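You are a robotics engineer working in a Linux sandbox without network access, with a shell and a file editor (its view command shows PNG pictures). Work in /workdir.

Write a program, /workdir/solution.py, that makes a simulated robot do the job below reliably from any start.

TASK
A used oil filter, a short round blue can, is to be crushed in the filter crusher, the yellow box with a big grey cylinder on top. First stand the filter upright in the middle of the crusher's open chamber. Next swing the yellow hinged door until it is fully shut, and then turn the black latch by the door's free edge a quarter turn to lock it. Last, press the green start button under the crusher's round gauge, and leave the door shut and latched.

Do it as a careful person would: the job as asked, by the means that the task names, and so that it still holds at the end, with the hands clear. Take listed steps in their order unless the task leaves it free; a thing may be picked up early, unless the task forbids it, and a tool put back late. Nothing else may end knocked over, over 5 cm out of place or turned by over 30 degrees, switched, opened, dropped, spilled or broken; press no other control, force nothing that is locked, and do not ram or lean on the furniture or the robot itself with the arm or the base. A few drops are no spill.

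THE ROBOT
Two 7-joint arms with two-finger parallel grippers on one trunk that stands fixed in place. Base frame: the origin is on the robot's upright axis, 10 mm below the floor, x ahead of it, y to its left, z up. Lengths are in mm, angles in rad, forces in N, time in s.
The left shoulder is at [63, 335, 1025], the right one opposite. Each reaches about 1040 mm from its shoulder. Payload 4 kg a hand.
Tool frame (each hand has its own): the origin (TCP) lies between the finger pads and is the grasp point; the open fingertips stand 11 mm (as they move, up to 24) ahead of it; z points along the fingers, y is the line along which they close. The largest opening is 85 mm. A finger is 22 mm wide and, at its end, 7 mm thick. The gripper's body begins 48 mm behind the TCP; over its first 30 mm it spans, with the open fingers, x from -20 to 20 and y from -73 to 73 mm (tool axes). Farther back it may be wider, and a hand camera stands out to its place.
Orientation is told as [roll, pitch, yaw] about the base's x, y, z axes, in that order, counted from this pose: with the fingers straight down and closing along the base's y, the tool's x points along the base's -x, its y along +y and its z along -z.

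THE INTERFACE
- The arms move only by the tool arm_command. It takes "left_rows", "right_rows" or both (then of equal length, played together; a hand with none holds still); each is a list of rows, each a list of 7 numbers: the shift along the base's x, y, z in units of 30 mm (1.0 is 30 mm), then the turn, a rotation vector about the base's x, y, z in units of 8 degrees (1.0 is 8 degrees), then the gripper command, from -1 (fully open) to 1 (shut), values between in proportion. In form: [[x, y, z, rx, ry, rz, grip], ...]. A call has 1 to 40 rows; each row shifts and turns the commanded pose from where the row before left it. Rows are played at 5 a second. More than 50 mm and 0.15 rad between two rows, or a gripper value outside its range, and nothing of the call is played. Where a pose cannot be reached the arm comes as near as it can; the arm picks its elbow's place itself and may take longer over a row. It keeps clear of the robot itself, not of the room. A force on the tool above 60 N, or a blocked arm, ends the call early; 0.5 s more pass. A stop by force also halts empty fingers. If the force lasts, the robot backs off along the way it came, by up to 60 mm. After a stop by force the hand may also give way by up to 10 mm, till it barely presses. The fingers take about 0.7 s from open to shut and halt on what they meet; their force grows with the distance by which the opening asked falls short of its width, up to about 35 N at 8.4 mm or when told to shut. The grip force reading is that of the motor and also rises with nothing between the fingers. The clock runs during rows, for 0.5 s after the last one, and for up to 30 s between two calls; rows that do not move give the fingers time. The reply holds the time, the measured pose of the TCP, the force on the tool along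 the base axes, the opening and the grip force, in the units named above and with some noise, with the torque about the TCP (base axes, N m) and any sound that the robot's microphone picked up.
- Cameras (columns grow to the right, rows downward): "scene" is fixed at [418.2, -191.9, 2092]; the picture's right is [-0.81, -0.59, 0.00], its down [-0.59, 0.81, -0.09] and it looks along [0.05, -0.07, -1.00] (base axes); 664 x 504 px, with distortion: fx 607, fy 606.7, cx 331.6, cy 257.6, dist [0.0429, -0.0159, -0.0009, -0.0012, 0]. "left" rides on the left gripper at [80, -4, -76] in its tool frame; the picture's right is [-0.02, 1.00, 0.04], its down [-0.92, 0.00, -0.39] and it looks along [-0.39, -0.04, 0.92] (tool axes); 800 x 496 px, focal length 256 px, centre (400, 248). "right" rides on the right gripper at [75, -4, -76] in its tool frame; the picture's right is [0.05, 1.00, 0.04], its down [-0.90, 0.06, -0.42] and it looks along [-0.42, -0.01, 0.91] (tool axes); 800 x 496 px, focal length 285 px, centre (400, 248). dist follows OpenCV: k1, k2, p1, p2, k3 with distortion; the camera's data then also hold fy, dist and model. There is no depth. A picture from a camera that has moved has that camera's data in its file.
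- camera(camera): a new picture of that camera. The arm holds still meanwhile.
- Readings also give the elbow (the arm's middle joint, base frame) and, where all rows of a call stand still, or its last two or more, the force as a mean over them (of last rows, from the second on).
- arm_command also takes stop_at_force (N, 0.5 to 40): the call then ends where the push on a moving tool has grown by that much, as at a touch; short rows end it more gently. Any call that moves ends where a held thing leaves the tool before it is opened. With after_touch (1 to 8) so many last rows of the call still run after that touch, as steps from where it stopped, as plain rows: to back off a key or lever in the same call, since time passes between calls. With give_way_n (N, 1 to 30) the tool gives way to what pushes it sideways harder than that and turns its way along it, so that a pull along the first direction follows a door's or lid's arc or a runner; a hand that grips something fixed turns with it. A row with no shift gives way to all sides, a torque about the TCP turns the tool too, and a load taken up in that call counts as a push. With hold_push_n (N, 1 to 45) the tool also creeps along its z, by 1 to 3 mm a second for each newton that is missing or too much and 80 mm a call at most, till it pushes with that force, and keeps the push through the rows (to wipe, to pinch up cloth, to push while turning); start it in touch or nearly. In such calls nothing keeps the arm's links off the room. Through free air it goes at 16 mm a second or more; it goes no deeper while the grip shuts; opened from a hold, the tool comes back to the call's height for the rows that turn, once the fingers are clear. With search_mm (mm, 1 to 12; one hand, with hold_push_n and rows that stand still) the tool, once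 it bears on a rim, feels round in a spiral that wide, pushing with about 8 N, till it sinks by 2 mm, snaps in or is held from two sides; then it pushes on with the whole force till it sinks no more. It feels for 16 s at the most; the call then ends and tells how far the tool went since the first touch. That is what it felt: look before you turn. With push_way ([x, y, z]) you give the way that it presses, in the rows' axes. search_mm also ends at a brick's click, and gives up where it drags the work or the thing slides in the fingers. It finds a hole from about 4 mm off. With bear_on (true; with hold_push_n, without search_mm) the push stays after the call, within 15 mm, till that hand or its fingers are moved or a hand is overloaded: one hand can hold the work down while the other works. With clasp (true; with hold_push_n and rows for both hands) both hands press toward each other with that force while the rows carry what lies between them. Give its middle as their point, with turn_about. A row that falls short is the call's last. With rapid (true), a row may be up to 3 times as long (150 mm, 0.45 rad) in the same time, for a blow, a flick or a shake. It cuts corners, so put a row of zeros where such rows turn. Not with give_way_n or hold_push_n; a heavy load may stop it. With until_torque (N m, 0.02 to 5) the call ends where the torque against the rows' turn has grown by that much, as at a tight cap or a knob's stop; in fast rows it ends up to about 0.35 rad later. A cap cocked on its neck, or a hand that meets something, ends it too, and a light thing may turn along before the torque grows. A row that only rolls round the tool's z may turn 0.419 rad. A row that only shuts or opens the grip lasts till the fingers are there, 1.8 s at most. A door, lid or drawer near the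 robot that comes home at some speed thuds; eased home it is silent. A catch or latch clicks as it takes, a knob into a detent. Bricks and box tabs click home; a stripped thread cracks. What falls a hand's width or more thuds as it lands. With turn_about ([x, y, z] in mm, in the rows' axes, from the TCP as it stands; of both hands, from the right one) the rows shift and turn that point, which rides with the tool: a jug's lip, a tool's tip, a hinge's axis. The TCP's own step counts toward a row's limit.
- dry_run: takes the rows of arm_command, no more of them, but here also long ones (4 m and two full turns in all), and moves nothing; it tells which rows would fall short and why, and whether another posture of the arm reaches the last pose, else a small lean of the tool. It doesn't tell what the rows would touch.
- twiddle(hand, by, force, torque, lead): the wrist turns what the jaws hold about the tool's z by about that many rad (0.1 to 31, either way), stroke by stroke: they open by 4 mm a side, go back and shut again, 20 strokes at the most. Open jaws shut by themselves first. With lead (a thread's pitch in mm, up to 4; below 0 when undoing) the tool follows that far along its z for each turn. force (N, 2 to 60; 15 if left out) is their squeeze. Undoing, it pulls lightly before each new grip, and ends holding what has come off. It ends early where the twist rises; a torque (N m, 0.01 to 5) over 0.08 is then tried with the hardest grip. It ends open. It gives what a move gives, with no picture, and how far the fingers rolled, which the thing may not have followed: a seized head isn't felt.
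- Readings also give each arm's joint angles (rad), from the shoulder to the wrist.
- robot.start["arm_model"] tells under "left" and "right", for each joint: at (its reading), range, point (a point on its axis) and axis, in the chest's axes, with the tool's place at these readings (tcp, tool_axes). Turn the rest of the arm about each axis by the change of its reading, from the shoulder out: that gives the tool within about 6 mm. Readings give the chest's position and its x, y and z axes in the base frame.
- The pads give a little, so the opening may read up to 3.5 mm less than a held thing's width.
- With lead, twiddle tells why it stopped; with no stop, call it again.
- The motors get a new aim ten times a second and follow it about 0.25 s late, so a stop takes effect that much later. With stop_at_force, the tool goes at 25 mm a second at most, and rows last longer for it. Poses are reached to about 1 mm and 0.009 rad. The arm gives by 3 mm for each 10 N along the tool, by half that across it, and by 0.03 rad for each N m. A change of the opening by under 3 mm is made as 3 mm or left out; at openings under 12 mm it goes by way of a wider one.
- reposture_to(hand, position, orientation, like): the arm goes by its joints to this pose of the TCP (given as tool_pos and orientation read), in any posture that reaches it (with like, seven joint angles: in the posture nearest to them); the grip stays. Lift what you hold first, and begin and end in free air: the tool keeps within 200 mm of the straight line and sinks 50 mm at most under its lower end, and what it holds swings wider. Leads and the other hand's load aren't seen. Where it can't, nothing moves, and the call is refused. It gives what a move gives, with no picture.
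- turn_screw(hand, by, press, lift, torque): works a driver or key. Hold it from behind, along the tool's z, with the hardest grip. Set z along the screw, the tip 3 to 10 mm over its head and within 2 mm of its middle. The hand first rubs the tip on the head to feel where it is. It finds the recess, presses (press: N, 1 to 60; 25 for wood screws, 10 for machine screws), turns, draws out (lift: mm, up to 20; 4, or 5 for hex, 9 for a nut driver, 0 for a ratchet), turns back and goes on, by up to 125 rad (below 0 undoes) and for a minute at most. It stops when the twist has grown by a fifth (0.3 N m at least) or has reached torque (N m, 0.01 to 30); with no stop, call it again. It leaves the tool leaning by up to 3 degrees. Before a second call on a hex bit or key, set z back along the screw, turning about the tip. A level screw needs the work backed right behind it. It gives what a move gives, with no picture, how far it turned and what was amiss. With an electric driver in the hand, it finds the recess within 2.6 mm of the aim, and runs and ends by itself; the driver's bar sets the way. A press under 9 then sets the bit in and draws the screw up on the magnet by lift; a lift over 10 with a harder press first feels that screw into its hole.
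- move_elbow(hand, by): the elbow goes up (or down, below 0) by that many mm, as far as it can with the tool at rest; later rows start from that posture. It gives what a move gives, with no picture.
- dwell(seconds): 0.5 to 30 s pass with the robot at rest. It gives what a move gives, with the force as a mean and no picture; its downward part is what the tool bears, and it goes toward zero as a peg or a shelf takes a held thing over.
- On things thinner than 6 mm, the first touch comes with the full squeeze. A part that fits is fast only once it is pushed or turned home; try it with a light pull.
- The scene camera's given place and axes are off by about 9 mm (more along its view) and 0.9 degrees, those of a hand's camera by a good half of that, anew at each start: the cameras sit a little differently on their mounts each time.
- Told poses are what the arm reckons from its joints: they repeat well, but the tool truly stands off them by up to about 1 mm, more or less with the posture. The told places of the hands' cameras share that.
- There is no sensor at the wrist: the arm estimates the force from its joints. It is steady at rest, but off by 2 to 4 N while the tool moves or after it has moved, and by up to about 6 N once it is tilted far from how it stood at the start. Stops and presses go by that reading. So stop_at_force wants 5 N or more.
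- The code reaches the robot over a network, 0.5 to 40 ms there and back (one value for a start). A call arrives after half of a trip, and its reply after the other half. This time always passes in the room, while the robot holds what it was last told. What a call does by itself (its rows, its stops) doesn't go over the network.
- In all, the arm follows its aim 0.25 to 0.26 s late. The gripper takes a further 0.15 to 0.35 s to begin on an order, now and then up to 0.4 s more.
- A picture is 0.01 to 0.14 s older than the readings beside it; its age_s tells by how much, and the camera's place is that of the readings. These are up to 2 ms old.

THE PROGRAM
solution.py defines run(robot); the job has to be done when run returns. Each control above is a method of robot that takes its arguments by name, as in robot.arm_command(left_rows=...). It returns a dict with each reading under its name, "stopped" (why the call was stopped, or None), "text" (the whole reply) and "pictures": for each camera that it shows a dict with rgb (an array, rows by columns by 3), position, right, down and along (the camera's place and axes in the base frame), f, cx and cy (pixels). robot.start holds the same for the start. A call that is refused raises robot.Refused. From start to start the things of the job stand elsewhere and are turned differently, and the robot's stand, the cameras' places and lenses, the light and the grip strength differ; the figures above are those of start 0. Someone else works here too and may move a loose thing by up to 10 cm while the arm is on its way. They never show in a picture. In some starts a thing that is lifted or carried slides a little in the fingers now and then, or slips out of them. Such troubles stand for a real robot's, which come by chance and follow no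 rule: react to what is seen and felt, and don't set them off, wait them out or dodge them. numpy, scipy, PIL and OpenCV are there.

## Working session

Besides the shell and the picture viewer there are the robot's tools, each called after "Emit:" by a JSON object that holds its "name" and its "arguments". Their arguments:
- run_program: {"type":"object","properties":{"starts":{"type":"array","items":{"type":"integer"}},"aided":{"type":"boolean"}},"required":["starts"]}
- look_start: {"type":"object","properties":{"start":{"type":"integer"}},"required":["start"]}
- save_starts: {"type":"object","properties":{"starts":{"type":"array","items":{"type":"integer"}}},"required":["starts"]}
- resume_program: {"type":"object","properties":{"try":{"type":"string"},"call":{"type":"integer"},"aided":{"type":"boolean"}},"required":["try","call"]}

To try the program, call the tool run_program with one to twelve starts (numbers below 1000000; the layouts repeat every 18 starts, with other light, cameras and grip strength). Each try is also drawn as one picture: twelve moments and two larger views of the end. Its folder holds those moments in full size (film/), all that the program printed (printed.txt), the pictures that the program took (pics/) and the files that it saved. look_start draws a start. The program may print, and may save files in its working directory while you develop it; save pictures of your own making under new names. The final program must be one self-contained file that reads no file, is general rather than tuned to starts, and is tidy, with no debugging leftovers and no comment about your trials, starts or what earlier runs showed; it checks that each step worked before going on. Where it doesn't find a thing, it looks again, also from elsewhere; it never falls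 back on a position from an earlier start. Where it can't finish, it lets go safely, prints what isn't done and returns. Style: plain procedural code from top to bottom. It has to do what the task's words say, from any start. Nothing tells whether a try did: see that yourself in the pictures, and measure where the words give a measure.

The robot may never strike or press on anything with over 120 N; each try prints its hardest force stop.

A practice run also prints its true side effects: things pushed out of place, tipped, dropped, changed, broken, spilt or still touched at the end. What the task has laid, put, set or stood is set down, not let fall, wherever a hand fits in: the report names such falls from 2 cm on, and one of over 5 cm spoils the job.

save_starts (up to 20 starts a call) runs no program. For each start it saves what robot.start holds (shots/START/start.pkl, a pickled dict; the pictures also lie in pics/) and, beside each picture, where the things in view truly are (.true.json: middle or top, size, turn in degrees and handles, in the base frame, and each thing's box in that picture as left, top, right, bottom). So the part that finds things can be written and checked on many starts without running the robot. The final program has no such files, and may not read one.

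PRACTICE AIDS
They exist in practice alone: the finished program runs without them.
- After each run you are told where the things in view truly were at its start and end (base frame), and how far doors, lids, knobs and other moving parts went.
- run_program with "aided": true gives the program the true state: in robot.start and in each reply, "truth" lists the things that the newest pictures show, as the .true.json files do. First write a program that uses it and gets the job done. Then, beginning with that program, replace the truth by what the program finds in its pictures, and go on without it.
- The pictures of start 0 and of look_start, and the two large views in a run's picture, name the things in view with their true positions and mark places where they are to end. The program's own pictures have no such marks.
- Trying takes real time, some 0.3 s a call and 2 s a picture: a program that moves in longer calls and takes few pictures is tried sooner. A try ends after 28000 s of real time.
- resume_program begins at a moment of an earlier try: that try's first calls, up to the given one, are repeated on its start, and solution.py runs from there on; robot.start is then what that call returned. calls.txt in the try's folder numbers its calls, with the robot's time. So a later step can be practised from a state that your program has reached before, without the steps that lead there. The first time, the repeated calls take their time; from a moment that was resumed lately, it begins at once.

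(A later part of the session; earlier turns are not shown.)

```bash
cd /workdir && ls && cat build.sh && wc -l parts/* dev/*.py && cat parts/1_geometry.py
```

```text
__pycache__
build.sh
dev
mont.py
parts
pics
runs
shots
solution.py
start0
tab.py
#!/bin/sh
# build.sh [tail]  -> solution.py
cat parts/[0-9]_*.py > solution.py
[ -n "$1" ] && cat dev/log.py "$@" >> solution.py
python3 -m py_compile solution.py
  283 parts/1_geometry.py
  132 parts/2_motion.py
  286 parts/3_vision.py
   35 parts/4_steps.py
   58 dev/base.py
   19 dev/ctl.py
   88 dev/dims.py
   42 dev/fake.py
   34 dev/log.py
   25 dev/rect.py
   36 dev/sfm.py
    8 dev/t1.py
   29 dev/t2.py
    7 dev/t3.py
   22 dev/t4.py
   26 dev/t5.py
   13 dev/t6.py
   13 dev/tail_survey.py
 1156 total
"""Crush a used oil filter: stand it in the chamber, shut the door, turn the latch, press the start button.

One arm does the job while the other is parked. The crusher is found by fitting its shape to the
hand camera's pictures, and every move is rehearsed on a model of the arm before it is made.

Places are given in the crusher's frame unless they are called base: the origin is the middle of
the chamber's floor, x points into the chamber, y to the hinge side, z up. Lengths are in mm.
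A pose is [x, y, z, heading, tilt, roll]: the fingers point along the heading, dipped by the
tilt, and at roll 0 the camera is on top.
"""
import itertools
import warnings

import cv2
import numpy as np
from scipy.optimize import least_squares
from scipy.spatial.transform import Rotation

DEG = np.pi / 180
OPEN, SHUT = 85.0, 0.0
FINGERS_DOWN = np.diag([-1.0, 1.0, -1.0])

# The crusher's shape. A box is (low corner, high corner), a post is (x, y, radius, foot, top).
BENCH = -30.0
HINGE = np.array([-141.0, 110.0, 0.0])
LATCH = np.array([-163.0, -127.0, 186.0])
BUTTON = np.array([-132.5, -154.5, 40.0])
GAUGE = np.array([-141.7, -154.4, 119.6])
CRUSHER_BOXES = np.array([
    [(-120, -110, -30), (120, 110, 0)],         # chamber floor
    [(-120, 95, 0), (120, 110, 195)],           # hinge-side wall
    [(-120, -110, 0), (120, -95, 195)],         # latch-side wall
    [(-120, -110, 195), (120, 110, 210)],       # roof
    [(-120, -197, -30), (120, -110, 170)],      # control box
    [(-147, -187, 88), (-120, -122, 152)],      # gauge
    [(-149, -142, 172), (-110, -112, 218)],     # latch mount
    [(100, -2000, -30), (900, 2000, 2000)],     # back wall and all behind it
    [(-450, 320, -30), (900, 2000, 200)],       # other things on the bench, hinge side
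    [(-480, -2000, -30), (900, -520, 200)],     # other things on the bench, latch side
], float)
CONTROL_BOXES = {"latch": np.array([[(-174, -147, 166), (-149, -107, 206)]], float),
                 "button": np.array([[(-133, -170, 25), (-120, -139, 55)]], float)}
CRUSHER_POSTS = [(0, 0, 57, 130, 145), (0, 0, 22, 145, 195), (0, 0, 104, 210, 900)]     # ram, rod, cylinder
DOOR_BOXES = np.array([[(0, -220, -19), (18, 0, 203)], [(-45, -199, 37), (0, -186, 147)]], float)   # leaf, handle

# The filter's outline as (radius, height above its foot).
FILTER_RINGS = [(37.2, 0.0), (37.2, 50.0), (36.3, 78.0), (26.5, 90.0)]
FILTER_RADIUS, FILTER_HEIGHT = 37.5, 90.0


# ---------------------------------------------------------------- geometry

def turn_z(angle):
    return Rotation.from_rotvec(np.multiply.outer(angle, [0.0, 0.0, 1.0])).as_matrix()


def corners(low, high):
    return np.array(list(itertools.product(*zip(low, high))), float)


def to_base(frame, points):
    return frame[:3] + points @ turn_z(frame[3]).T


def from_base(frame, points):
    return (points - frame[:3]) @ turn_z(frame[3])


def tool_axes(poses):
    """The tool's x, y and z axes as columns, for one pose or an array of them."""
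    poses = np.asarray(poses, float)
    turns = Rotation.from_euler("ZYX", poses[..., 3:].reshape(-1, 3)).as_matrix()
    return turns.reshape(poses.shape[:-1] + (3, 3))[..., ::-1] * [1, -1, 1]


def euler(matrix, order):
    with warnings.catch_warnings():
        warnings.simplefilter("ignore")     # at gimbal lock any of the equivalent triples will do
        return Rotation.from_matrix(matrix).as_euler(order)


def pose_from(point, axes):
    return np.r_[point, euler(axes[:, ::-1] * [1, -1, 1], "ZYX")]


def pose_with(spot, at, heading, tilt, roll=0.0):
    """The pose that brings a spot of the tool frame to a given place."""
    pose = np.r_[at, heading, tilt, roll].astype(float)
    pose[:3] -= tool_axes(pose) @ spot
    return pose


def shifted(pose, back=0.0, up=0.0, tilt=0.0):
    return pose + np.r_[-back * tool_axes(pose)[:, 2] + [0, 0, up], 0, tilt, 0]


def fill_in(poses, step=15.0, turn=0.06):
    """The way through the poses, in steps no longer than given."""
    way = [np.asarray(poses[0], float)]
    for pose in poses[1:]:
        change = pose - way[-1]
        count = int(np.ceil(max(np.linalg.norm(change[:3]) / step, np.abs(change[3:]).sum() / turn, 1e-6)))
        way.extend(np.linspace(way[-1], pose, count + 1)[1:])
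    return np.array(way)


def fingertip(opening):
    """How far the fingertips stand ahead of the TCP."""
    return 24.0 - 13.0 * (opening / OPEN) ** 2


def hand_balls(job, opening):
    """Balls (x, y, z, radius) in the tool frame that fill the hand and wrist; the fingertips come first."""
    tip, half = fingertip(opening), opening / 2
    balls = [(x, side * (half + out), tip - back, out) for back, out in ((4, 4), (14, 7), (24, 7), (34, 7))
             for side in (1, -1) for x in (out - 11, 11 - out)]
    for side in (1, -1):
        for y, z in np.linspace((20 + 1.08 * half, tip - 50), (52 + 0.32 * half, -60 - 0.5 * half), 4):
            balls += [(9, side * y, z, 10), (-9, side * y, z, 10)]
        balls += [(0, side * 18, -68, 20), (0, side * 36, -88, 20)]
        balls += [(-52, side * 15, z, 6) for z in (-88, -118)] + [(66, side * y, -150, 15) for y in (12, 35)]
    balls += [(0, 0, z, 39) for z in range(-125, -280, -30)] + [(0, 0, -310, 62)]
    place, axes = job["mount"]
    balls += [(*(place + axes @ corner), 4) for corner in corners((-10, -10, -27), (10, 10, -8))]
    return np.array(balls + [(55, 0, -114, 10)], float)


def place_balls(balls, points, axes):
    return points[..., None, :] + balls[:, :3] @ np.swapaxes(axes, -1, -2)


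def box_gap(points, boxes):
    beyond = np.maximum(boxes[:, 0] - points[..., None, :], points[..., None, :] - boxes[:, 1])
    return (np.linalg.norm(np.maximum(beyond, 0), axis=-1) + np.minimum(beyond.max(-1), 0)).min(-1)


def post_gap(points, posts):
    x, y, radius, foot, top = np.array(posts, float).T
    aside = np.hypot(points[..., :1] - x, points[..., 1:2] - y) - radius
    above = np.maximum(foot - points[..., 2:], points[..., 2:] - top)
    return (np.hypot(np.maximum(aside, 0), np.maximum(above, 0)) + np.minimum(np.maximum(aside, above), 0)).min(-1)


def rod_gap(points, start, end):
    along = end - start
    share = np.clip(((points - start) * along).sum(-1) / (along * along).sum(-1), 0, 1)
    return np.linalg.norm(points - start - share[..., None] * along, axis=-1)


def room_gap(job, points, skip=None, door=None):
    """Distance of the points from the bench and the crusher, less a control to skip; door overrides its angle."""
    if not job["found"]:
        base = to_base(job["frame"], points)
        return np.minimum(base[..., 2] - job["free_above"], 650 - np.hypot(base[..., 0], 0.6 * base[..., 1]))
    gaps = [points[..., 2] - BENCH, box_gap(points, CRUSHER_BOXES), post_gap(points, CRUSHER_POSTS)]
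    gaps += [box_gap(points, boxes) for name, boxes in CONTROL_BOXES.items() if name != skip]
    gaps.append(box_gap((points - HINGE) @ turn_z(-(job["door"] if door is None else door)), DOOR_BOXES))
    return np.min(gaps, axis=0)


def ball_gaps(job, balls, poses, skip=None, door=None):
    return room_gap(job, place_balls(balls, poses[..., :3], tool_axes(poses)), skip, door) - balls[:, 3]


# ---------------------------------------------------------------- the arm's model

def joints_now(job, hand=None):
    return np.array(job["readings"][(hand or job["hand"]) + "_joint angles"], float)


def joint_range(job):
    return np.array(job["model"][job["hand"]]["range"]).T


def arm_at(job, joints, hand=None):
    """For rows of joint angles: the TCP, the tool's axes, and a point and the axis of every joint."""
    model = job["model"][hand or job["hand"]]
    joints = np.atleast_2d(joints)
    chest = turn_z(-job["frame"][3]) @ np.array(job["readings"]["chest axes"]).T
    turn = np.tile(chest, (len(joints), 1, 1))
    shift = np.tile(from_base(job["frame"], np.array(job["readings"]["chest position"])), (len(joints), 1))
    points, axes = [], []
    for angle, point, axis in zip((joints - model["at"]).T, np.array(model["point"]), np.array(model["axis"])):
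        points.append(shift + turn @ point)
        axes.append(turn @ axis)
        turn = turn @ Rotation.from_rotvec(np.outer(angle, axis / np.linalg.norm(axis))).as_matrix()
        shift = points[-1] - turn @ point
    return shift + turn @ model["tcp"], turn @ np.array(model["tool_axes"]).T, np.stack(points, 1), np.stack(axes, 1)


def wrist_reach(job, poses):
    """Distance from the shoulder to the wrist, which the elbow has to span."""
    shoulder = arm_at(job, joints_now(job))[2][0, 1]
    return np.linalg.norm(poses[..., :3] - 310 * tool_axes(poses)[..., 2] - shoulder, axis=-1)


def solve_arm(job, joints, pose, rounds):
    """Take every row of joint angles to the pose with the least joint motion, as the arm itself does."""
    wanted = tool_axes(pose)
    for _ in range(rounds):
        tcp, tool, points, axes = arm_at(job, joints)
        error = np.c_[pose[:3] - tcp, 300 * Rotation.from_matrix(wanted @ tool.transpose(0, 2, 1)).as_rotvec()]
        effect = np.concatenate([np.cross(axes, tcp[:, None] - points), 300 * axes], axis=2)
        step = (effect @ np.linalg.solve(effect.transpose(0, 2, 1) @ effect + 25 * np.eye(6), error[..., None]))[..., 0]
        joints = joints + step / np.maximum(1, 2 * np.abs(step).max(1))[:, None]
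    return joints, np.linalg.norm(error, axis=1)


def body_gap(job, points):
    """Distance of the points from the robot's mast, its head and the other arm."""
    other = "left" if job["hand"] == "right" else "right"
    tcp, _, links, _ = arm_at(job, joints_now(job, other), other)
    foot, neck, crown = from_base(job["frame"], np.array([(-55, 0, 750), (-55, 0, 1520), (-40, 0, 1600)], float))
    rods = [(foot, neck, 50), (neck, crown, 110), (links[0, 0], links[0, 1], 70), (links[0, 1], links[0, 3], 70),
            (links[0, 3], links[0, 5], 70), (links[0, 5], tcp[0], 90)]
    return np.min([rod_gap(points, start, end) - radius for start, end, radius in rods], axis=0)


def arm_gap(job, joints, balls=None):
    """How clear the arm is of the room and of the robot; with its balls, the hand too, kept above the filter."""
    tcp, tool, points, _ = arm_at(job, joints)
    foot, shoulder, elbow, wrist = (points[:, [index]] for index in (0, 1, 3, 5))
    share = np.linspace(0.2, 1, 6)[:, None]
    links = np.concatenate([elbow + 0.5 * (1 - share) * (shoulder - elbow), elbow + share * (wrist - elbow)], axis=1)
    hand = wrist + share * (tcp[:, None] - wrist)
    gaps = [room_gap(job, links) - 55, body_gap(job, links) - 55, body_gap(job, hand) - 75,
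            rod_gap(hand, 3 * foot - 2 * shoulder, shoulder) - 130, rod_gap(hand, shoulder, elbow) - 130]
    if balls is not None:
        centres = place_balls(balls, tcp, tool)
        gaps.append(np.minimum(room_gap(job, centres), centres[..., 2] - BENCH - FILTER_HEIGHT) - balls[:, 3])
    return np.concatenate(gaps, axis=1).min(1)


def rehearse(job, starts, way):
    """The strain of following the way from each of the start postures; infinite where it fails."""
    low, high = joint_range(job)
    joints, strain, effort = starts, np.zeros(len(starts)), np.zeros(len(starts))
    for pose in way:
        before = joints
        joints, miss = solve_arm(job, joints, pose, 3)
        spare = np.minimum(joints - low, high - joints)
        elbow_spare, spare = spare[:, 3], np.delete(spare, 3, axis=1).min(1)
        jump = np.abs(joints - before).max(1)
        gap = arm_gap(job, joints)
        here = 8 * np.maximum(0.4 - spare, 0) + np.maximum(45 - gap, 0) / 15 + 8 * np.maximum(jump - 0.15, 0)
        here[(miss > 1.5) | (spare < 0.1) | (elbow_spare < 0.02) | (gap < 12) | (jump > 0.45)] = np.inf
        strain, effort = np.maximum(strain, here), effort + jump
    return strain + 0.05 * effort


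def best_postures(job, way):
    """Postures from which the arm can follow the way, as (cost, joint angles), the best first."""
    low, high = joint_range(job)
    now = joints_now(job)
    joints, miss = solve_arm(job, np.vstack([now, job["dice"].uniform(low, high, (160, 7))]), way[0], 25)
    joints = (joints + np.pi) % (2 * np.pi) - np.pi
    joints = joints[(miss < 0.5) & (joints > low).all(1) & (joints < high).all(1)]
    if len(joints) == 0:
        return []
    elbow_height = arm_at(job, joints)[2][:, 3, 2]
    costs = rehearse(job, joints, way) + 0.2 * np.linalg.norm(joints - now, axis=1)
    costs += np.maximum(380 - elbow_height, 0) / 150
    return [(costs[index], joints[index]) for index in np.argsort(costs)[:3] if np.isfinite(costs[index])]


def find_route(job, goal):
    """Postures through which the arm gets to the goal by its joints without touching anything, or None."""
    now = joints_now(job)
    low, high = joint_range(job)
    balls = hand_balls(job, job["opening"])
    ends = arm_at(job, [now, goal])[0]
    end_gaps = arm_gap(job, [now, goal], balls)
    spread = job["dice"].normal(size=(400, 7)) * job["dice"].uniform(0.05, 0.9, (400, 1))
    stops = np.clip(now + job["dice"].uniform(0, 1, (400, 1)) * (goal - now) + spread, low + 0.1, high - 0.1)
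    stops = stops[arm_gap(job, stops, balls) > 35]
    lengths = np.linalg.norm(stops - now, axis=1) + np.linalg.norm(stops - goal, axis=1)
    for route in [[now, goal]] + [[now, stop, goal] for stop in stops[np.argsort(lengths)]]:
        joints = np.vstack([np.linspace(a, b, int(np.abs(b - a).max() / 0.025) + 3) for a, b in zip(route, route[1:])])
        from_ends = np.linalg.norm(arm_at(job, joints)[0][:, None] - ends, axis=2)
        needed = np.minimum((end_gaps - 4 + 0.1 * from_ends).min(1), 30)
        if all((arm_gap(job, joints[::every], balls) >= needed[::every]).all() for every in (8, 1)):
            return route
    return None
```

```bash
cd /workdir && cat parts/2_motion.py parts/4_steps.py dev/log.py dev/tail_survey.py dev/fake.py
```

```text
# ---------------------------------------------------------------- moving

def keep(job, reply):
    job["readings"].update(reply)
    return reply


def tool_in_base(job):
    readings, hand = job["readings"], job["hand"]
    axes = Rotation.from_euler("xyz", readings[hand + "_orientation"]).as_matrix() @ FINGERS_DOWN
    return np.array(readings[hand + "_tool_pos"], float), axes


def pose_now(job):
    point, axes = tool_in_base(job)
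    return pose_from(from_base(job["frame"], point), turn_z(-job["frame"][3]) @ axes)


def width_now(job):
    return job["readings"][job["hand"] + "_grip_width"]


def use_hand(job, hand):
    """Make this the working hand, and note how its camera is told to sit on it."""
    start = job["robot"].start
    picture = start["pictures"][hand]
    point, axes = tool_in_base({"readings": start, "hand": hand})
    job["mount"] = (picture["position"] - point) @ axes, axes.T @ camera_axes(picture)
    job["hand"], job["opening"], job["camera_fix"] = hand, OPEN, np.zeros(6)
    job["aim"] = tool_in_base(job)


def play(job, rows, **options):
    """Play rows of six numbers with the present grip; False if the arm stopped or fell short."""
    grip = 1 - 2 * job["opening"] / OPEN
    for first in range(0, len(rows), 40):
        options[job["hand"] + "_rows"] = [[*map(float, row), grip] for row in rows[first:first + 40]]
        reply = keep(job, job["robot"].arm_command(**options))
        if reply["stopped"] or "out of reach" in reply["text"]:
            job["aim"] = tool_in_base(job)
            return False
    return True


def follow(job, way, **options):
    """Take the tool through the poses, one to a row; False if it didn't get to the last."""
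    rows = []
    for point, axes in zip(to_base(job["frame"], way[:, :3]), turn_z(job["frame"][3]) @ tool_axes(way)):
        turn = Rotation.from_matrix(axes @ job["aim"][1].T).as_rotvec()
        rows.append(np.r_[(point - job["aim"][0]) / 30, turn / (8 * DEG)])
        job["aim"] = point, axes
    return play(job, rows, **options)


def set_opening(job, opening):
    """Move the fingers and return the width at which they halt."""
    if opening != job["opening"]:
        job["opening"] = opening
        play(job, np.zeros((3, 6)))
    return width_now(job)


def travel(job, goal):
    """Take the arm to a posture, in hops short enough that it keeps to the checked route."""
    route = find_route(job, goal)
    if route is None:
        return False
    for start, end in zip(route, route[1:]):
        for joints in np.linspace(start, end, int(np.abs(end - start).max() / 0.6) + 2)[1:]:
            tcp, tool, _, _ = arm_at(job, joints)
            point, axes = to_base(job["frame"], tcp[0]), turn_z(job["frame"][3]) @ tool[0]
            try:
                reply = keep(job, job["robot"].reposture_to(
                    hand=job["hand"], position=point.tolist(),
                    orientation=euler(axes @ FINGERS_DOWN, "xyz").tolist(), like=joints.tolist()))
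            except job["robot"].Refused:
                return False
            job["aim"] = tool_in_base(job) if reply["stopped"] else (point, axes)
            if reply["stopped"]:
                return False
    return True


def go_to_best(job, options, compare=3):
    """Of options (dislike, way, tag), liked ones first, go to the start of one the arm can follow and return its tag."""
    ranked = []
    for dislike, way, tag in itertools.islice(options, 25):
        postures = best_postures(job, way)
        ranked += [(dislike + cost, joints, tag) for cost, joints in postures]
        compare -= bool(postures)
        if compare == 0 or (postures and postures[0][0] < 0.5):
            break
    for _, joints, tag in sorted(ranked, key=lambda entry: entry[0]):
        if travel(job, joints):
            return tag
    return None


def awkwardness(job, way, gaps, least):
    """How much a way cramps or stretches the arm and grazes things; infinite if it can't be taken."""
    reach, gap = wrist_reach(job, way), gaps.min()
    if reach.min() < 243 or reach.max() > 715 or gap < least:
        return np.inf
    return max(300 - reach.min(), reach.max() - 660, 0) / 50 + max(3 * least - gap, 0) / (2 * least)


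def liked_first(options):
    return sorted((option for option in options if np.isfinite(option[0])), key=lambda option: option[0])


def park(job):
    """Put the working hand out to its own side, fingers down, well above the bench."""
    side = 1 if job["hand"] == "left" else -1
    point = from_base(job["frame"], np.array([200, side * 680, job["free_above"] + 90]))
    headings = np.array([180 + side * 110, 180 + side * 50, 180]) * DEG - job["frame"][3]
    return go_to_best(job, [(0, np.array([[*point, heading, 90 * DEG, 0]]), True) for heading in headings])


def face(job, target, heading, tilt, distance, above_axis=50.0):
    """Point the open hand at a target, as nearly from the given side and distance as the arm and the room allow."""
    balls = hand_balls(job, OPEN)
    options = []
    for aside, steeper, farther in itertools.product(range(-45, 46, 15), range(-10, 41, 10), (-50, 0, 60, 130)):
        way = pose_with((above_axis, 0, distance + farther), target, heading + aside * DEG, tilt + steeper * DEG)[None]
        dislike = abs(aside) / 40 + abs(steeper) / 25 + abs(farther) / 120
        options.append((dislike + awkwardness(job, way, ball_gaps(job, balls, way) - 20, 10), way, True))
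    if not go_to_best(job, liked_first(options)):
        return False
    set_opening(job, OPEN)
    return True


# ---------------------------------------------------------------- finding the crusher

FRONT = np.array([-130.0, -50.0, 90.0])


def find_crusher(job):
    """Find the crusher, then measure it, its door and the camera's mount from several sides."""
    for bearing in crusher_bearings(job):
        job["frame"] = np.array([870 * np.cos(bearing), 870 * np.sin(bearing), job["free_above"] - 240, bearing])
        hand, other = ("left", "right") if bearing > 20 * DEG else ("right", "left")
        if hand != job["hand"]:
            use_hand(job, other)
            park(job)
            use_hand(job, hand)
        if not face(job, FRONT, 0, 35 * DEG, 380, above_axis=-30):
            continue
        views = [look(job)]
        spotted = spot_crusher(views[0])
        if spotted:
            break
    else:
        raise RuntimeError("the crusher is nowhere to be seen")
    job["frame"], job["camera_fix"] = spotted
    job["found"] = True
    for heading, tilt, distance in ((15, 35, 260), (-10, 15, 170), (30, 10, 150)):
        job["door"], _ = door_angle(job, views)
        if face(job, FRONT, heading * DEG, tilt * DEG, distance, above_axis=0):
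            views.append(look(job))
        job["frame"], job["camera_fix"], fitting = fit_crusher(views, job["frame"], job["camera_fix"], (6, 3, 2))
    job["door"], plainness = door_angle(job, views)
    if len(views) < 2 or fitting < 0.45 or plainness < 0.15:
        raise RuntimeError("the crusher and its door could not be measured")
    return views


import pickle as _pk, time as _tm
np.set_printoptions(precision=1, suppress=True, linewidth=200)
_V = []
_J = {}
def _wrap(name, after):
    f = globals()[name]
    def g(*a, **k):
        r = f(*a, **k)
        after(r, *a, **k)
        return r
    globals()[name] = g
def _truth(job):
    T = _J.setdefault('T', {})
    for t in job['readings'].get('truth') or []: T[t['name']] = t
    return T
def _look(job):
    _J['job'] = job
    keep(job, job["robot"].dwell(seconds=0.6))
    r = job["robot"].camera(camera=job["hand"]); pic = r["pictures"][job["hand"]]
    if 'truth' in r: job['readings']['truth'] = r['truth']
    _V.append(dict(pic=pic, tool=tool_in_base(job), frame=job['frame'].copy(), fix=job['camera_fix'].copy(), door=job['door'], truth=dict(_truth(job)), clock=job['readings']['clock']))
    print('  look', len(_V) - 1, 't', job['readings']['clock'], pose_now(job) / [1, 1, 1, DEG, DEG, DEG], 'q', joints_now(job))
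    return view_of(pic, tool_in_base(job))
look = _look
def _keep(r, job, reply):
    _truth(job)
    ex = [l for l in reply['text'].split('\n') if not l.startswith(('left_', 'right_', 'chest', 'clock')) and 'joints allow' not in l]
    if ex: print('  !!', reply.get('clock'), [e[:160] for e in ex])
_wrap('keep', _keep)
_wrap('travel', lambda r, job, goal: (None if r and np.abs(joints_now(job) - goal).max() < .1 else print('  travel', r, joints_now(job) - goal)))
def _save():
    _pk.dump(_V, open('views.pkl', 'wb'))
def run(robot):
    start = robot.start
    job = {"robot": robot, "model": start["arm_model"], "readings": dict(start), "dice": np.random.default_rng(0),
           "hand": None, "found": False, "door": 100 * DEG,
           "free_above": min(start["left_tool_pos"][2], start["right_tool_pos"][2]) - 55}
    try:
        views = find_crusher(job)
        T = _truth(job)
        print('RES frame err', job['frame'][:3] - T['filter crusher chamber']['top'], 'latch', from_base(job['frame'], np.array(T['filter crusher door latch']['handles'][0])), 'door', round(job['door'] / DEG - T['filter crusher door']['now'], 1), 'fix', job['camera_fix'] / [1, 1, 1, DEG, DEG, DEG])
        F = from_base(job['frame'], np.array(T['used oil filter']['centre']))
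        print('RES filter', [None if s is None else np.r_[s[:3] - F, s[4]] for s in (see_filter(job, v) for v in views)])
    finally:
        _save()
# kinematic stand-in for the robot, for testing the planners offline
import sys,pickle,numpy as np,time
sys.path.insert(0,'/workdir')
from tab import truth
import glob,types
def load():
    m=types.ModuleType('sol');exec(compile(''.join(open(f).read() for f in sorted(glob.glob('/workdir/parts/[0-9]_*.py'))),'/workdir/solution.py','exec'),m.__dict__);return m
np.set_printoptions(precision=1,suppress=True,linewidth=200)
class Fake:
    class Refused(Exception):pass
    def __init__(s,m,n):
        s.m=m;s.start=pickle.load(open(f'/workdir/shots/{n}/start.pkl','rb'));s.r=dict(s.start);s.calls=0;s.moved=0;s.held=0
        s.j=dict(model=s.start['arm_model'],readings=s.r,frame=np.zeros(4),hand=None);s.aim={}
    def set(s,h,q):
        m=s.m;s.j['hand']=h;s.moved+=abs(q-s.r[h+'_joint angles']).max();t,R,_,_=m.arm_at(s.j,q);s.r[h+'_joint angles']=q;s.r[h+'_tool_pos']=t[0];s.r[h+'_orientation']=m.euler(R[0]@m.FINGERS_DOWN,'xyz');s.r['text']='';return dict(s.r)
    def reposture_to(s,hand,position,orientation,like):
        s.calls+=1;r=s.set(hand,np.array(like));s.aim[hand]=s.m.tool_in_base(s.j);return r
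    def dwell(s,seconds):return dict(s.r)
    def arm_command(s,**k):
        m=s.m;s.calls+=1;h='left' if 'left_rows' in k else 'right';s.j['hand']=h;p,R=s.aim.get(h) or m.tool_in_base(s.j)
        for row in np.array(k[h+'_rows']):
            assert np.linalg.norm(row[:3])*30<=50 and np.linalg.norm(row[3:6])*8*m.DEG<=.15,row
            p=p+row[:3]*30;R=m.Rotation.from_rotvec(row[3:6]*8*m.DEG).as_matrix()@R
            q,_=m.solve_arm(s.j,np.array([s.r[h+'_joint angles']]),m.pose_from(p,R),4);lo,hi=m.joint_range(s.j)
            assert (q>lo).all() and (q<hi).all(),q
            s.set(h,q[0]);s.r[h+'_grip_width']=max((1-row[6])*42.5,s.held)
        s.aim[h]=p,R
        return dict(s.r)
def newjob(m,rb):
    st=rb.start
    return {"robot": rb, "model": st["arm_model"], "readings": dict(st), "dice": np.random.default_rng(0),"hand": None, "found": False, "door": 100*m.DEG,"free_above": min(st["left_tool_pos"][2], st["right_tool_pos"][2]) - 55}
def stub(m,n):
    T=truth(n);fr=np.r_[T['filter crusher chamber']['top'],np.radians(T['filter crusher chamber']['yaw']+90)];log=[]
    m.look=lambda job:log.append(m.pose_now({**job,'frame':fr})/[1,1,1,m.DEG,m.DEG,m.DEG])
    m.spot_crusher=lambda v:(fr,np.zeros(6));m.fit_crusher=lambda *a:(fr,np.zeros(6),1);m.door_angle=lambda j,v:(T['filter crusher door']['now']*m.DEG,1)
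    return T,fr,log
if __name__=='__main__':
  for n in map(int,sys.argv[1:]):
    m=load();rb=Fake(m,n);job=newjob(m,rb);T,fr,log=stub(m,n);t=time.time()
    b=np.degrees(m.crusher_bearings(job)[:2])
    m.find_crusher(job)
    print(n,b,round(np.degrees(np.arctan2(fr[1],fr[0]))),'t %.1f'%(time.time()-t),rb.calls,round(rb.moved,1),*[l[:5].round().astype(int) for l in log])
```

```bash
cd /workdir && cat parts/3_vision.py
```

```text
# ---------------------------------------------------------------- seeing

YELLOW, LIGHT, GREEN = (1.0, 0.0, -1.0), (0.33, 0.34, 0.33), (-1.0, 1.0, 0.0)


def straight_edge(start, end, inward, colour, count):
    """Marks on an edge: for each its place, a step along the edge, a step to the coloured side, and that colour."""
    points = np.linspace(start, end, count)
    along = (points[-1] - points[0]) / np.linalg.norm(points[-1] - points[0])
    return np.array([points, points + along, points + inward, np.tile(colour, (count, 1))])


def round_edge(centre, radius, degrees, colour):
    outward = np.c_[0 * degrees, np.cos(degrees * DEG), np.sin(degrees * DEG)]
    points = centre + radius * outward
    return np.array([points, points + np.cross([1, 0, 0], outward), points - outward, np.tile(colour, (len(points), 1))])


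CRUSHER_MARKS = np.concatenate([
    straight_edge((-120, -100, -30), (-120, 80, -30), (0, 0, 1), YELLOW, 12),           # foot of the front
    straight_edge((-120, -109.1, -20), (-120, -109.1, 140), (0, 1, 0), YELLOW, 12),     # beside the control box
    straight_edge((-115, 109.1, 208.9), (-70, 109.1, 208.9), (0, -1, -1), YELLOW, 6),   # side of the roof
    straight_edge((-120, -85, 196), (-120, 85, 196), (0, 0, 1), LIGHT, 12),             # top of the opening
    straight_edge((-120, -94.5, 60), (-120, -94.5, 185), (0, -1, 0), LIGHT, 8),         # its sides
    straight_edge((-120, 94.5, 60), (-120, 94.5, 185), (0, 1, 0), LIGHT, 8),
    straight_edge((-120.6, -134, 57.9), (-120.6, -175, 57.9), (0, 0, 1), LIGHT, 6),     # label under the gauge
    round_edge(GAUGE, 27.4, np.arange(0, 360, 20), LIGHT),
    round_edge(BUTTON, 11.3, np.arange(180, 361, 20), GREEN),
], axis=1)

# The light grey flanks of the open finger pads, in the tool frame.
PAD_MARKS = np.concatenate([edge for side in (1, -1) for edge in (
    straight_edge((11, side * 44.2, -22), (11, side * 44.2, 6), (0, side, 0), LIGHT, 6),
    straight_edge((11, side * 49.4, -22), (11, side * 49.4, -8), (0, -side, 0), LIGHT, 4),
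    straight_edge((11, side * 45.3, -25.7), (11, side * 48.3, -25.7), (0, 0, 1), LIGHT, 4))], axis=1)


def camera_axes(picture):
    return np.column_stack([picture["right"], picture["down"], picture["along"]])


def view_of(picture, tool=None):
    return {"image": cv2.GaussianBlur(np.asarray(picture["rgb"], np.float32), (0, 0), 0.7), "tool": tool,
            "place": np.array(picture["position"], float), "axes": camera_axes(picture),
            "focal": picture["f"], "centre": np.array([picture["cx"], picture["cy"]])}


def look(job):
    """Let the arm settle and take a picture with the working hand."""
    keep(job, job["robot"].dwell(seconds=0.6))
    return view_of(job["robot"].camera(camera=job["hand"])["pictures"][job["hand"]], tool_in_base(job))


def true_camera(view, fix):
    """The camera's place and axes, corrected by a shift and a turn in its own axes."""
    return view["place"] + view["axes"] @ fix[:3], view["axes"] @ Rotation.from_rotvec(fix[3:]).as_matrix()


def project(view, fix, base_points):
    place, axes = true_camera(view, fix)
    seen = (base_points - place) @ axes
    return view["centre"] + view["focal"] * seen[..., :2] / np.maximum(seen[..., 2:], 5)


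def pixels_of(job, view, points):
    return project(view, job["camera_fix"], to_base(job["frame"], points))


def sight_line(view, fix, pixel):
    place, axes = true_camera(view, fix)
    way = axes @ np.r_[(pixel - view["centre"]) / view["focal"], 1]
    return place, way / np.linalg.norm(way)


def sample(image, pixels):
    """The image's values at an array of pixel places; zero outside of it."""
    flat = np.clip(pixels, -99, 9999).reshape(-1, pixels.shape[-2], 2).astype(np.float32)
    return cv2.remap(image, flat, None, cv2.INTER_LINEAR).reshape(pixels.shape[:-1] + image.shape[2:])


def unhidden(view, fix):
    """A mask that is 1 where neither the open fingers nor the picture's rim are in the way."""
    mask = np.zeros(view["image"].shape[:2], np.float32)
    mask[3:-3, 3:-3] = 1
    point, axes = view["tool"]
    link = np.vstack([corners((-20, 33, -24), (20, 62, -24)), corners((-20, 15, -72), (20, 82, -72))])
    for part in (corners((-13, 33, -34), (13, 58, 17)), link, corners((-20, 0, -70), (20, 40, -50))):
        for side in (1, -1):
            outline = project(view, fix, point + (part * [1, side, 1]) @ axes.T)
            cv2.fillConvexPoly(mask, cv2.convexHull(outline.astype(np.int32)), 0)
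    return mask


def blobs(mask, smallest):
    """The mask's patches as (centre, mask of the patch), the largest first."""
    _, labels, stats, centres = cv2.connectedComponentsWithStats(mask.astype(np.uint8))
    areas = stats[:, cv2.CC_STAT_AREA]
    return [(centres[index], labels == index) for index in np.argsort(-areas) if index and areas[index] >= smallest]


def mark_pixels(view, fix, base_marks):
    """Where marks fall in the picture, and their unit normals toward the coloured side."""
    pixels, ahead, inside = np.moveaxis(project(view, fix, base_marks), -3, 0)
    normals = (ahead - pixels)[..., ::-1] * [1, -1]
    normals *= np.sign(((inside - pixels) * normals).sum(-1, keepdims=True))
    return pixels, normals / (np.linalg.norm(normals, axis=-1, keepdims=True) + 1e-9)


def contrast(view, pixels, normals, colours, reach):
    """How plainly, up to 1, the picture shows each expected edge within a few pixels."""
    inside, outside = sample(view["image"], pixels + reach * normals), sample(view["image"], pixels - reach * normals)
    return np.tanh(3 * ((inside - outside) * colours).sum(-1) / ((inside + outside).mean(-1) + 20))


def trace_edges(view, pixels, normals, colours, reach):
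    """The steepest step in colour along each normal, and whether it is a clear one."""
    offsets = np.arange(-reach - 1, reach + 1.01, 0.125)
    values = (sample(view["image"], pixels[:, None] + offsets[:, None] * normals[:, None]) * colours[:, None]).sum(-1)
    steps = values[:, 12:] - values[:, :-12]
    best = steps.argmax(1)
    clear = (steps.max(1) > 4) & (best > 0) & (best < steps.shape[1] - 1)
    return pixels + offsets[best + 6, None] * normals, clear


def pad_marks(view):
    point, axes = view["tool"]
    return point + PAD_MARKS[:3] @ axes.T


def fix_from_pads(view):
    """Roughly how far the camera truly sits from its told place, judged by where it sees the finger pads."""
    shifts = np.array(list(itertools.product(np.arange(-12, 12.1), np.arange(-12, 12.1), np.arange(-21, 21.1, 1.5))))
    pixels, normals = mark_pixels(view, np.zeros(6), pad_marks(view) - (shifts @ view["axes"].T)[:, None, None])
    return np.r_[shifts[contrast(view, pixels, normals, PAD_MARKS[3], 3).mean(1).argmax()], 0, 0, 0]


def fit_crusher(views, frame, fix, reaches):
    """Refine the crusher's frame and the camera's correction together; also gives the share of marks that fit."""
    def misses(values, traces):
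        marks = to_base(values[:4], CRUSHER_MARKS[0])
        return np.concatenate([
            ((project(view, values[4:], np.vstack([marks, pad_marks(view)[0]])) - seen) * normals).sum(1)[clear]
            for view, (seen, normals, clear) in zip(views, traces)])

    values = np.r_[frame, fix]
    units = np.array([1, 1, 1, 0.003, 1, 1, 1, 0.002, 0.002, 0.002])
    colours = np.vstack([CRUSHER_MARKS[3], PAD_MARKS[3]])
    on_crusher = np.arange(len(colours)) < CRUSHER_MARKS.shape[1]
    for reach in reaches:
        traces = []
        for view in views:
            marks = np.concatenate([to_base(values[:4], CRUSHER_MARKS[:3]), pad_marks(view)], axis=1)
            pixels, normals = mark_pixels(view, values[4:], marks)
            seen, clear = trace_edges(view, pixels, normals, colours, reach)
            traces.append((seen, normals, clear & ((sample(unhidden(view, values[4:]), pixels) == 1) | ~on_crusher)))
        values = least_squares(lambda trial: np.r_[misses(trial, traces), np.tile(0.05 * (trial / units)[4:], 25)],
                               values, x_scale=units, loss="cauchy", f_scale=max(0.4, reach / 6), max_nfev=15).x
    counted = np.concatenate([on_crusher[clear] for _, _, clear in traces])
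    fitting = (np.abs(misses(values, traces))[counted] < 1).sum()
    return values[:4], values[4:], fitting / (len(views) * on_crusher.sum())


def spot_crusher(view):
    """Try each green spot as the start button; the crusher's frame and the camera's correction, or None."""
    red, green, blue = np.moveaxis(view["image"], -1, 0)
    fix = fix_from_pads(view)
    found = []
    for centre, _ in blobs((green > 1.35 * red + 6) & (green > 1.12 * blue + 3), 12)[:8]:
        place, way = sight_line(view, fix, centre)
        distances, sides = (grid.ravel() for grid in np.meshgrid(np.geomspace(250, 1000, 110), np.arange(-60, 61, 3)))
        yaws = np.arctan2(way[1], way[0]) + sides * DEG
        turns = turn_z(yaws)
        origins = place + distances[:, None] * way - turns @ (BUTTON + [3, 0, 0])
        marks = origins[:, None, None] + CRUSHER_MARKS[:3] @ turns.transpose(0, 2, 1)[:, None]
        scores = contrast(view, *mark_pixels(view, fix, marks), CRUSHER_MARKS[3], 2.5).mean(1)
        best = scores.argmax()
        if scores[best] > 0.25:
            found.append(fit_crusher([view], np.r_[origins[best], yaws[best]], fix, (4, 3, 2)) + (scores[best],))
    found = [entry for entry in found if entry[2] > 0.5]
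    return max(found, key=lambda entry: entry[2] + entry[3])[:2] if found else None


def crusher_bearings(job):
    """Directions from the robot in which to look: yellow things in the scene picture first, then a sweep."""
    view = view_of(job["robot"].start["pictures"]["scene"])
    red, green, blue = np.moveaxis(view["image"], -1, 0)
    yellow = (red > 50) & (blue < 0.38 * red) & (green > 0.48 * red) & (green < 1.05 * red)
    guesses = []
    for centre, _ in blobs(cv2.dilate(yellow.astype(np.uint8), np.ones((13, 13), np.uint8)), 3000):
        place, way = sight_line(view, np.zeros(6), centre)
        point = place + way * (job["free_above"] - 120 - place[2]) / min(way[2], -0.1)
        off_centre = np.linalg.norm(np.cross(point - place, view["axes"][:, 2]))
        guesses.append((np.hypot(*point[:2]) + off_centre, np.arctan2(point[1], point[0])))
    return [bearing for _, bearing in sorted(guesses)[:2]] + [degrees * DEG for degrees in (-10, -45, -75, 25, 65)]


def outline_score(job, view, free, solid, colour):
    """How plainly the picture shows the outline of a convex solid that is given by its corners."""
    hull = cv2.convexHull(pixels_of(job, view, solid).astype(np.float32))[:, 0]
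    sides = np.roll(hull, -1, axis=0) - hull
    lengths = np.linalg.norm(sides, axis=1)
    pixels = hull[:, None] + np.linspace(0.05, 0.95, 16)[:, None] * sides[:, None]
    normals = (sides[:, ::-1] * [-1, 1] / lengths[:, None])[:, None]
    shown = sum(contrast(view, pixels, normals, colour, reach) for reach in (0.8, 2.5)) / 2 * sample(free, pixels)
    return shown.mean(1) @ lengths / lengths.sum()


def door_angle(job, views):
    """How far the door stands open, and how plainly its outline shows there."""
    angles = np.arange(-2, 116, 0.25) * DEG
    leaves = HINGE + corners(*DOOR_BOXES[0]) @ turn_z(angles)
    scores = np.zeros(len(angles))
    for view in views:
        free = unhidden(view, job["camera_fix"])
        scores += [outline_score(job, view, free, leaf, YELLOW) / len(views) for leaf in leaves]
    return angles[scores.argmax()], scores.max()


def filter_points(state, rings=FILTER_RINGS, count=32):
    """Points round a filter whose state is [x, y, z of its middle, heading, lean toward the heading]."""
    around = np.linspace(0, 2 * np.pi, count, endpoint=False)
    points = np.vstack([np.c_[radius * np.cos(around), radius * np.sin(around), np.full(count, height - FILTER_HEIGHT / 2)]
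                        for radius, height in rings])
    return state[:3] + Rotation.from_euler("ZY", state[3:]).apply(points)


def blue_patches(job, view):
    """Blue patches as (centre, mask, those points of the outline that the hand doesn't cut)."""
    red, green, blue = np.moveaxis(view["image"], -1, 0)
    blueness = (blue - (red + green) / 2) / (red + green + blue + 20)
    free = unhidden(view, job["camera_fix"])
    patches = []
    for centre, core in blobs((blueness > 0.09) & (blue > 1.35 * red) & (free > 0), 150)[:6]:
        near = cv2.dilate(core.astype(np.uint8), np.ones((7, 7), np.uint8)) > 0
        level = np.where(near, blueness - 0.5 * np.percentile(blueness[core], 60), -0.1).astype(np.float32)
        fine = cv2.resize(level, None, fx=3, fy=3) > 0
        outlines, _ = cv2.findContours(fine.astype(np.uint8), cv2.RETR_EXTERNAL, cv2.CHAIN_APPROX_NONE)
        outline = (max(outlines, key=cv2.contourArea)[::3, 0] - 1) / 3
        outline = outline[sample(free, outline) == 1]
        if len(outline) > 25:
            patches.append((centre, (level > 0) & (free > 0), outline))
    return patches


def fit_filter(job, view, patch, state, free_values):
    """Fit the filter's outline to a patch by the listed values of its state; gives (match up to 1, state)."""
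    _, mask, outline = patch
    around = np.linspace(0, 2 * np.pi, 120, endpoint=False)
    ways = np.array([np.cos(around), np.sin(around)])
    state = np.array(state, float)
    slack = 1 + np.sqrt(mask.sum()) / 80

    def misses(values):
        state[free_values] = values
        return (outline @ ways - (pixels_of(job, view, filter_points(state)) @ ways).max(0)).max(1)

    units = np.array([1, 1, 1, 0.03, 0.03])[free_values]
    for width in (5 * slack, 0.6 * slack):
        miss = misses(least_squares(misses, state[free_values], x_scale=units, loss="cauchy", f_scale=width, max_nfev=25).x)
    drawn = np.zeros(mask.shape, np.uint8)
    cv2.fillConvexPoly(drawn, cv2.convexHull(np.round(pixels_of(job, view, filter_points(state))).astype(np.int32)), 1)
    drawn = drawn * unhidden(view, job["camera_fix"]) > 0
    return (np.abs(miss) < slack).mean() * (drawn & mask).sum() / (drawn | mask).sum(), state


def see_filter(job, view):
    """The state of the filter where it stands or lies on the bench or in the chamber, or None."""
    fits = []
    for patch, level in itertools.product(blue_patches(job, view), (BENCH, 0.0)):
        place, way = sight_line(view, job["camera_fix"], patch[0])
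        rise = job["frame"][2] + level + FILTER_HEIGHT / 2 - place[2]
        x, y, z = from_base(job["frame"], place + way * rise / min(way[2], -0.05))
        tried = [fit_filter(job, view, patch, (x, y, z, 0, 0), [0, 1])]
        if 0.03 < tried[0][0] < 0.75:
            for heading in np.arange(0, 360, 60) * DEG:
                match, state = fit_filter(job, view, patch, (x, y, level + FILTER_RADIUS, heading, 90 * DEG), [0, 1, 3])
                tried.append((match - 0.15, state))
        fits += [(match, state) for match, state in tried if in_chamber(state) == (level == 0)]
    match, state = max(fits, key=lambda fit: fit[0], default=(0, None))
    return state if match > 0.5 else None


def in_chamber(state):
    return -120 < state[0] < 120 and abs(state[1]) < 110
```

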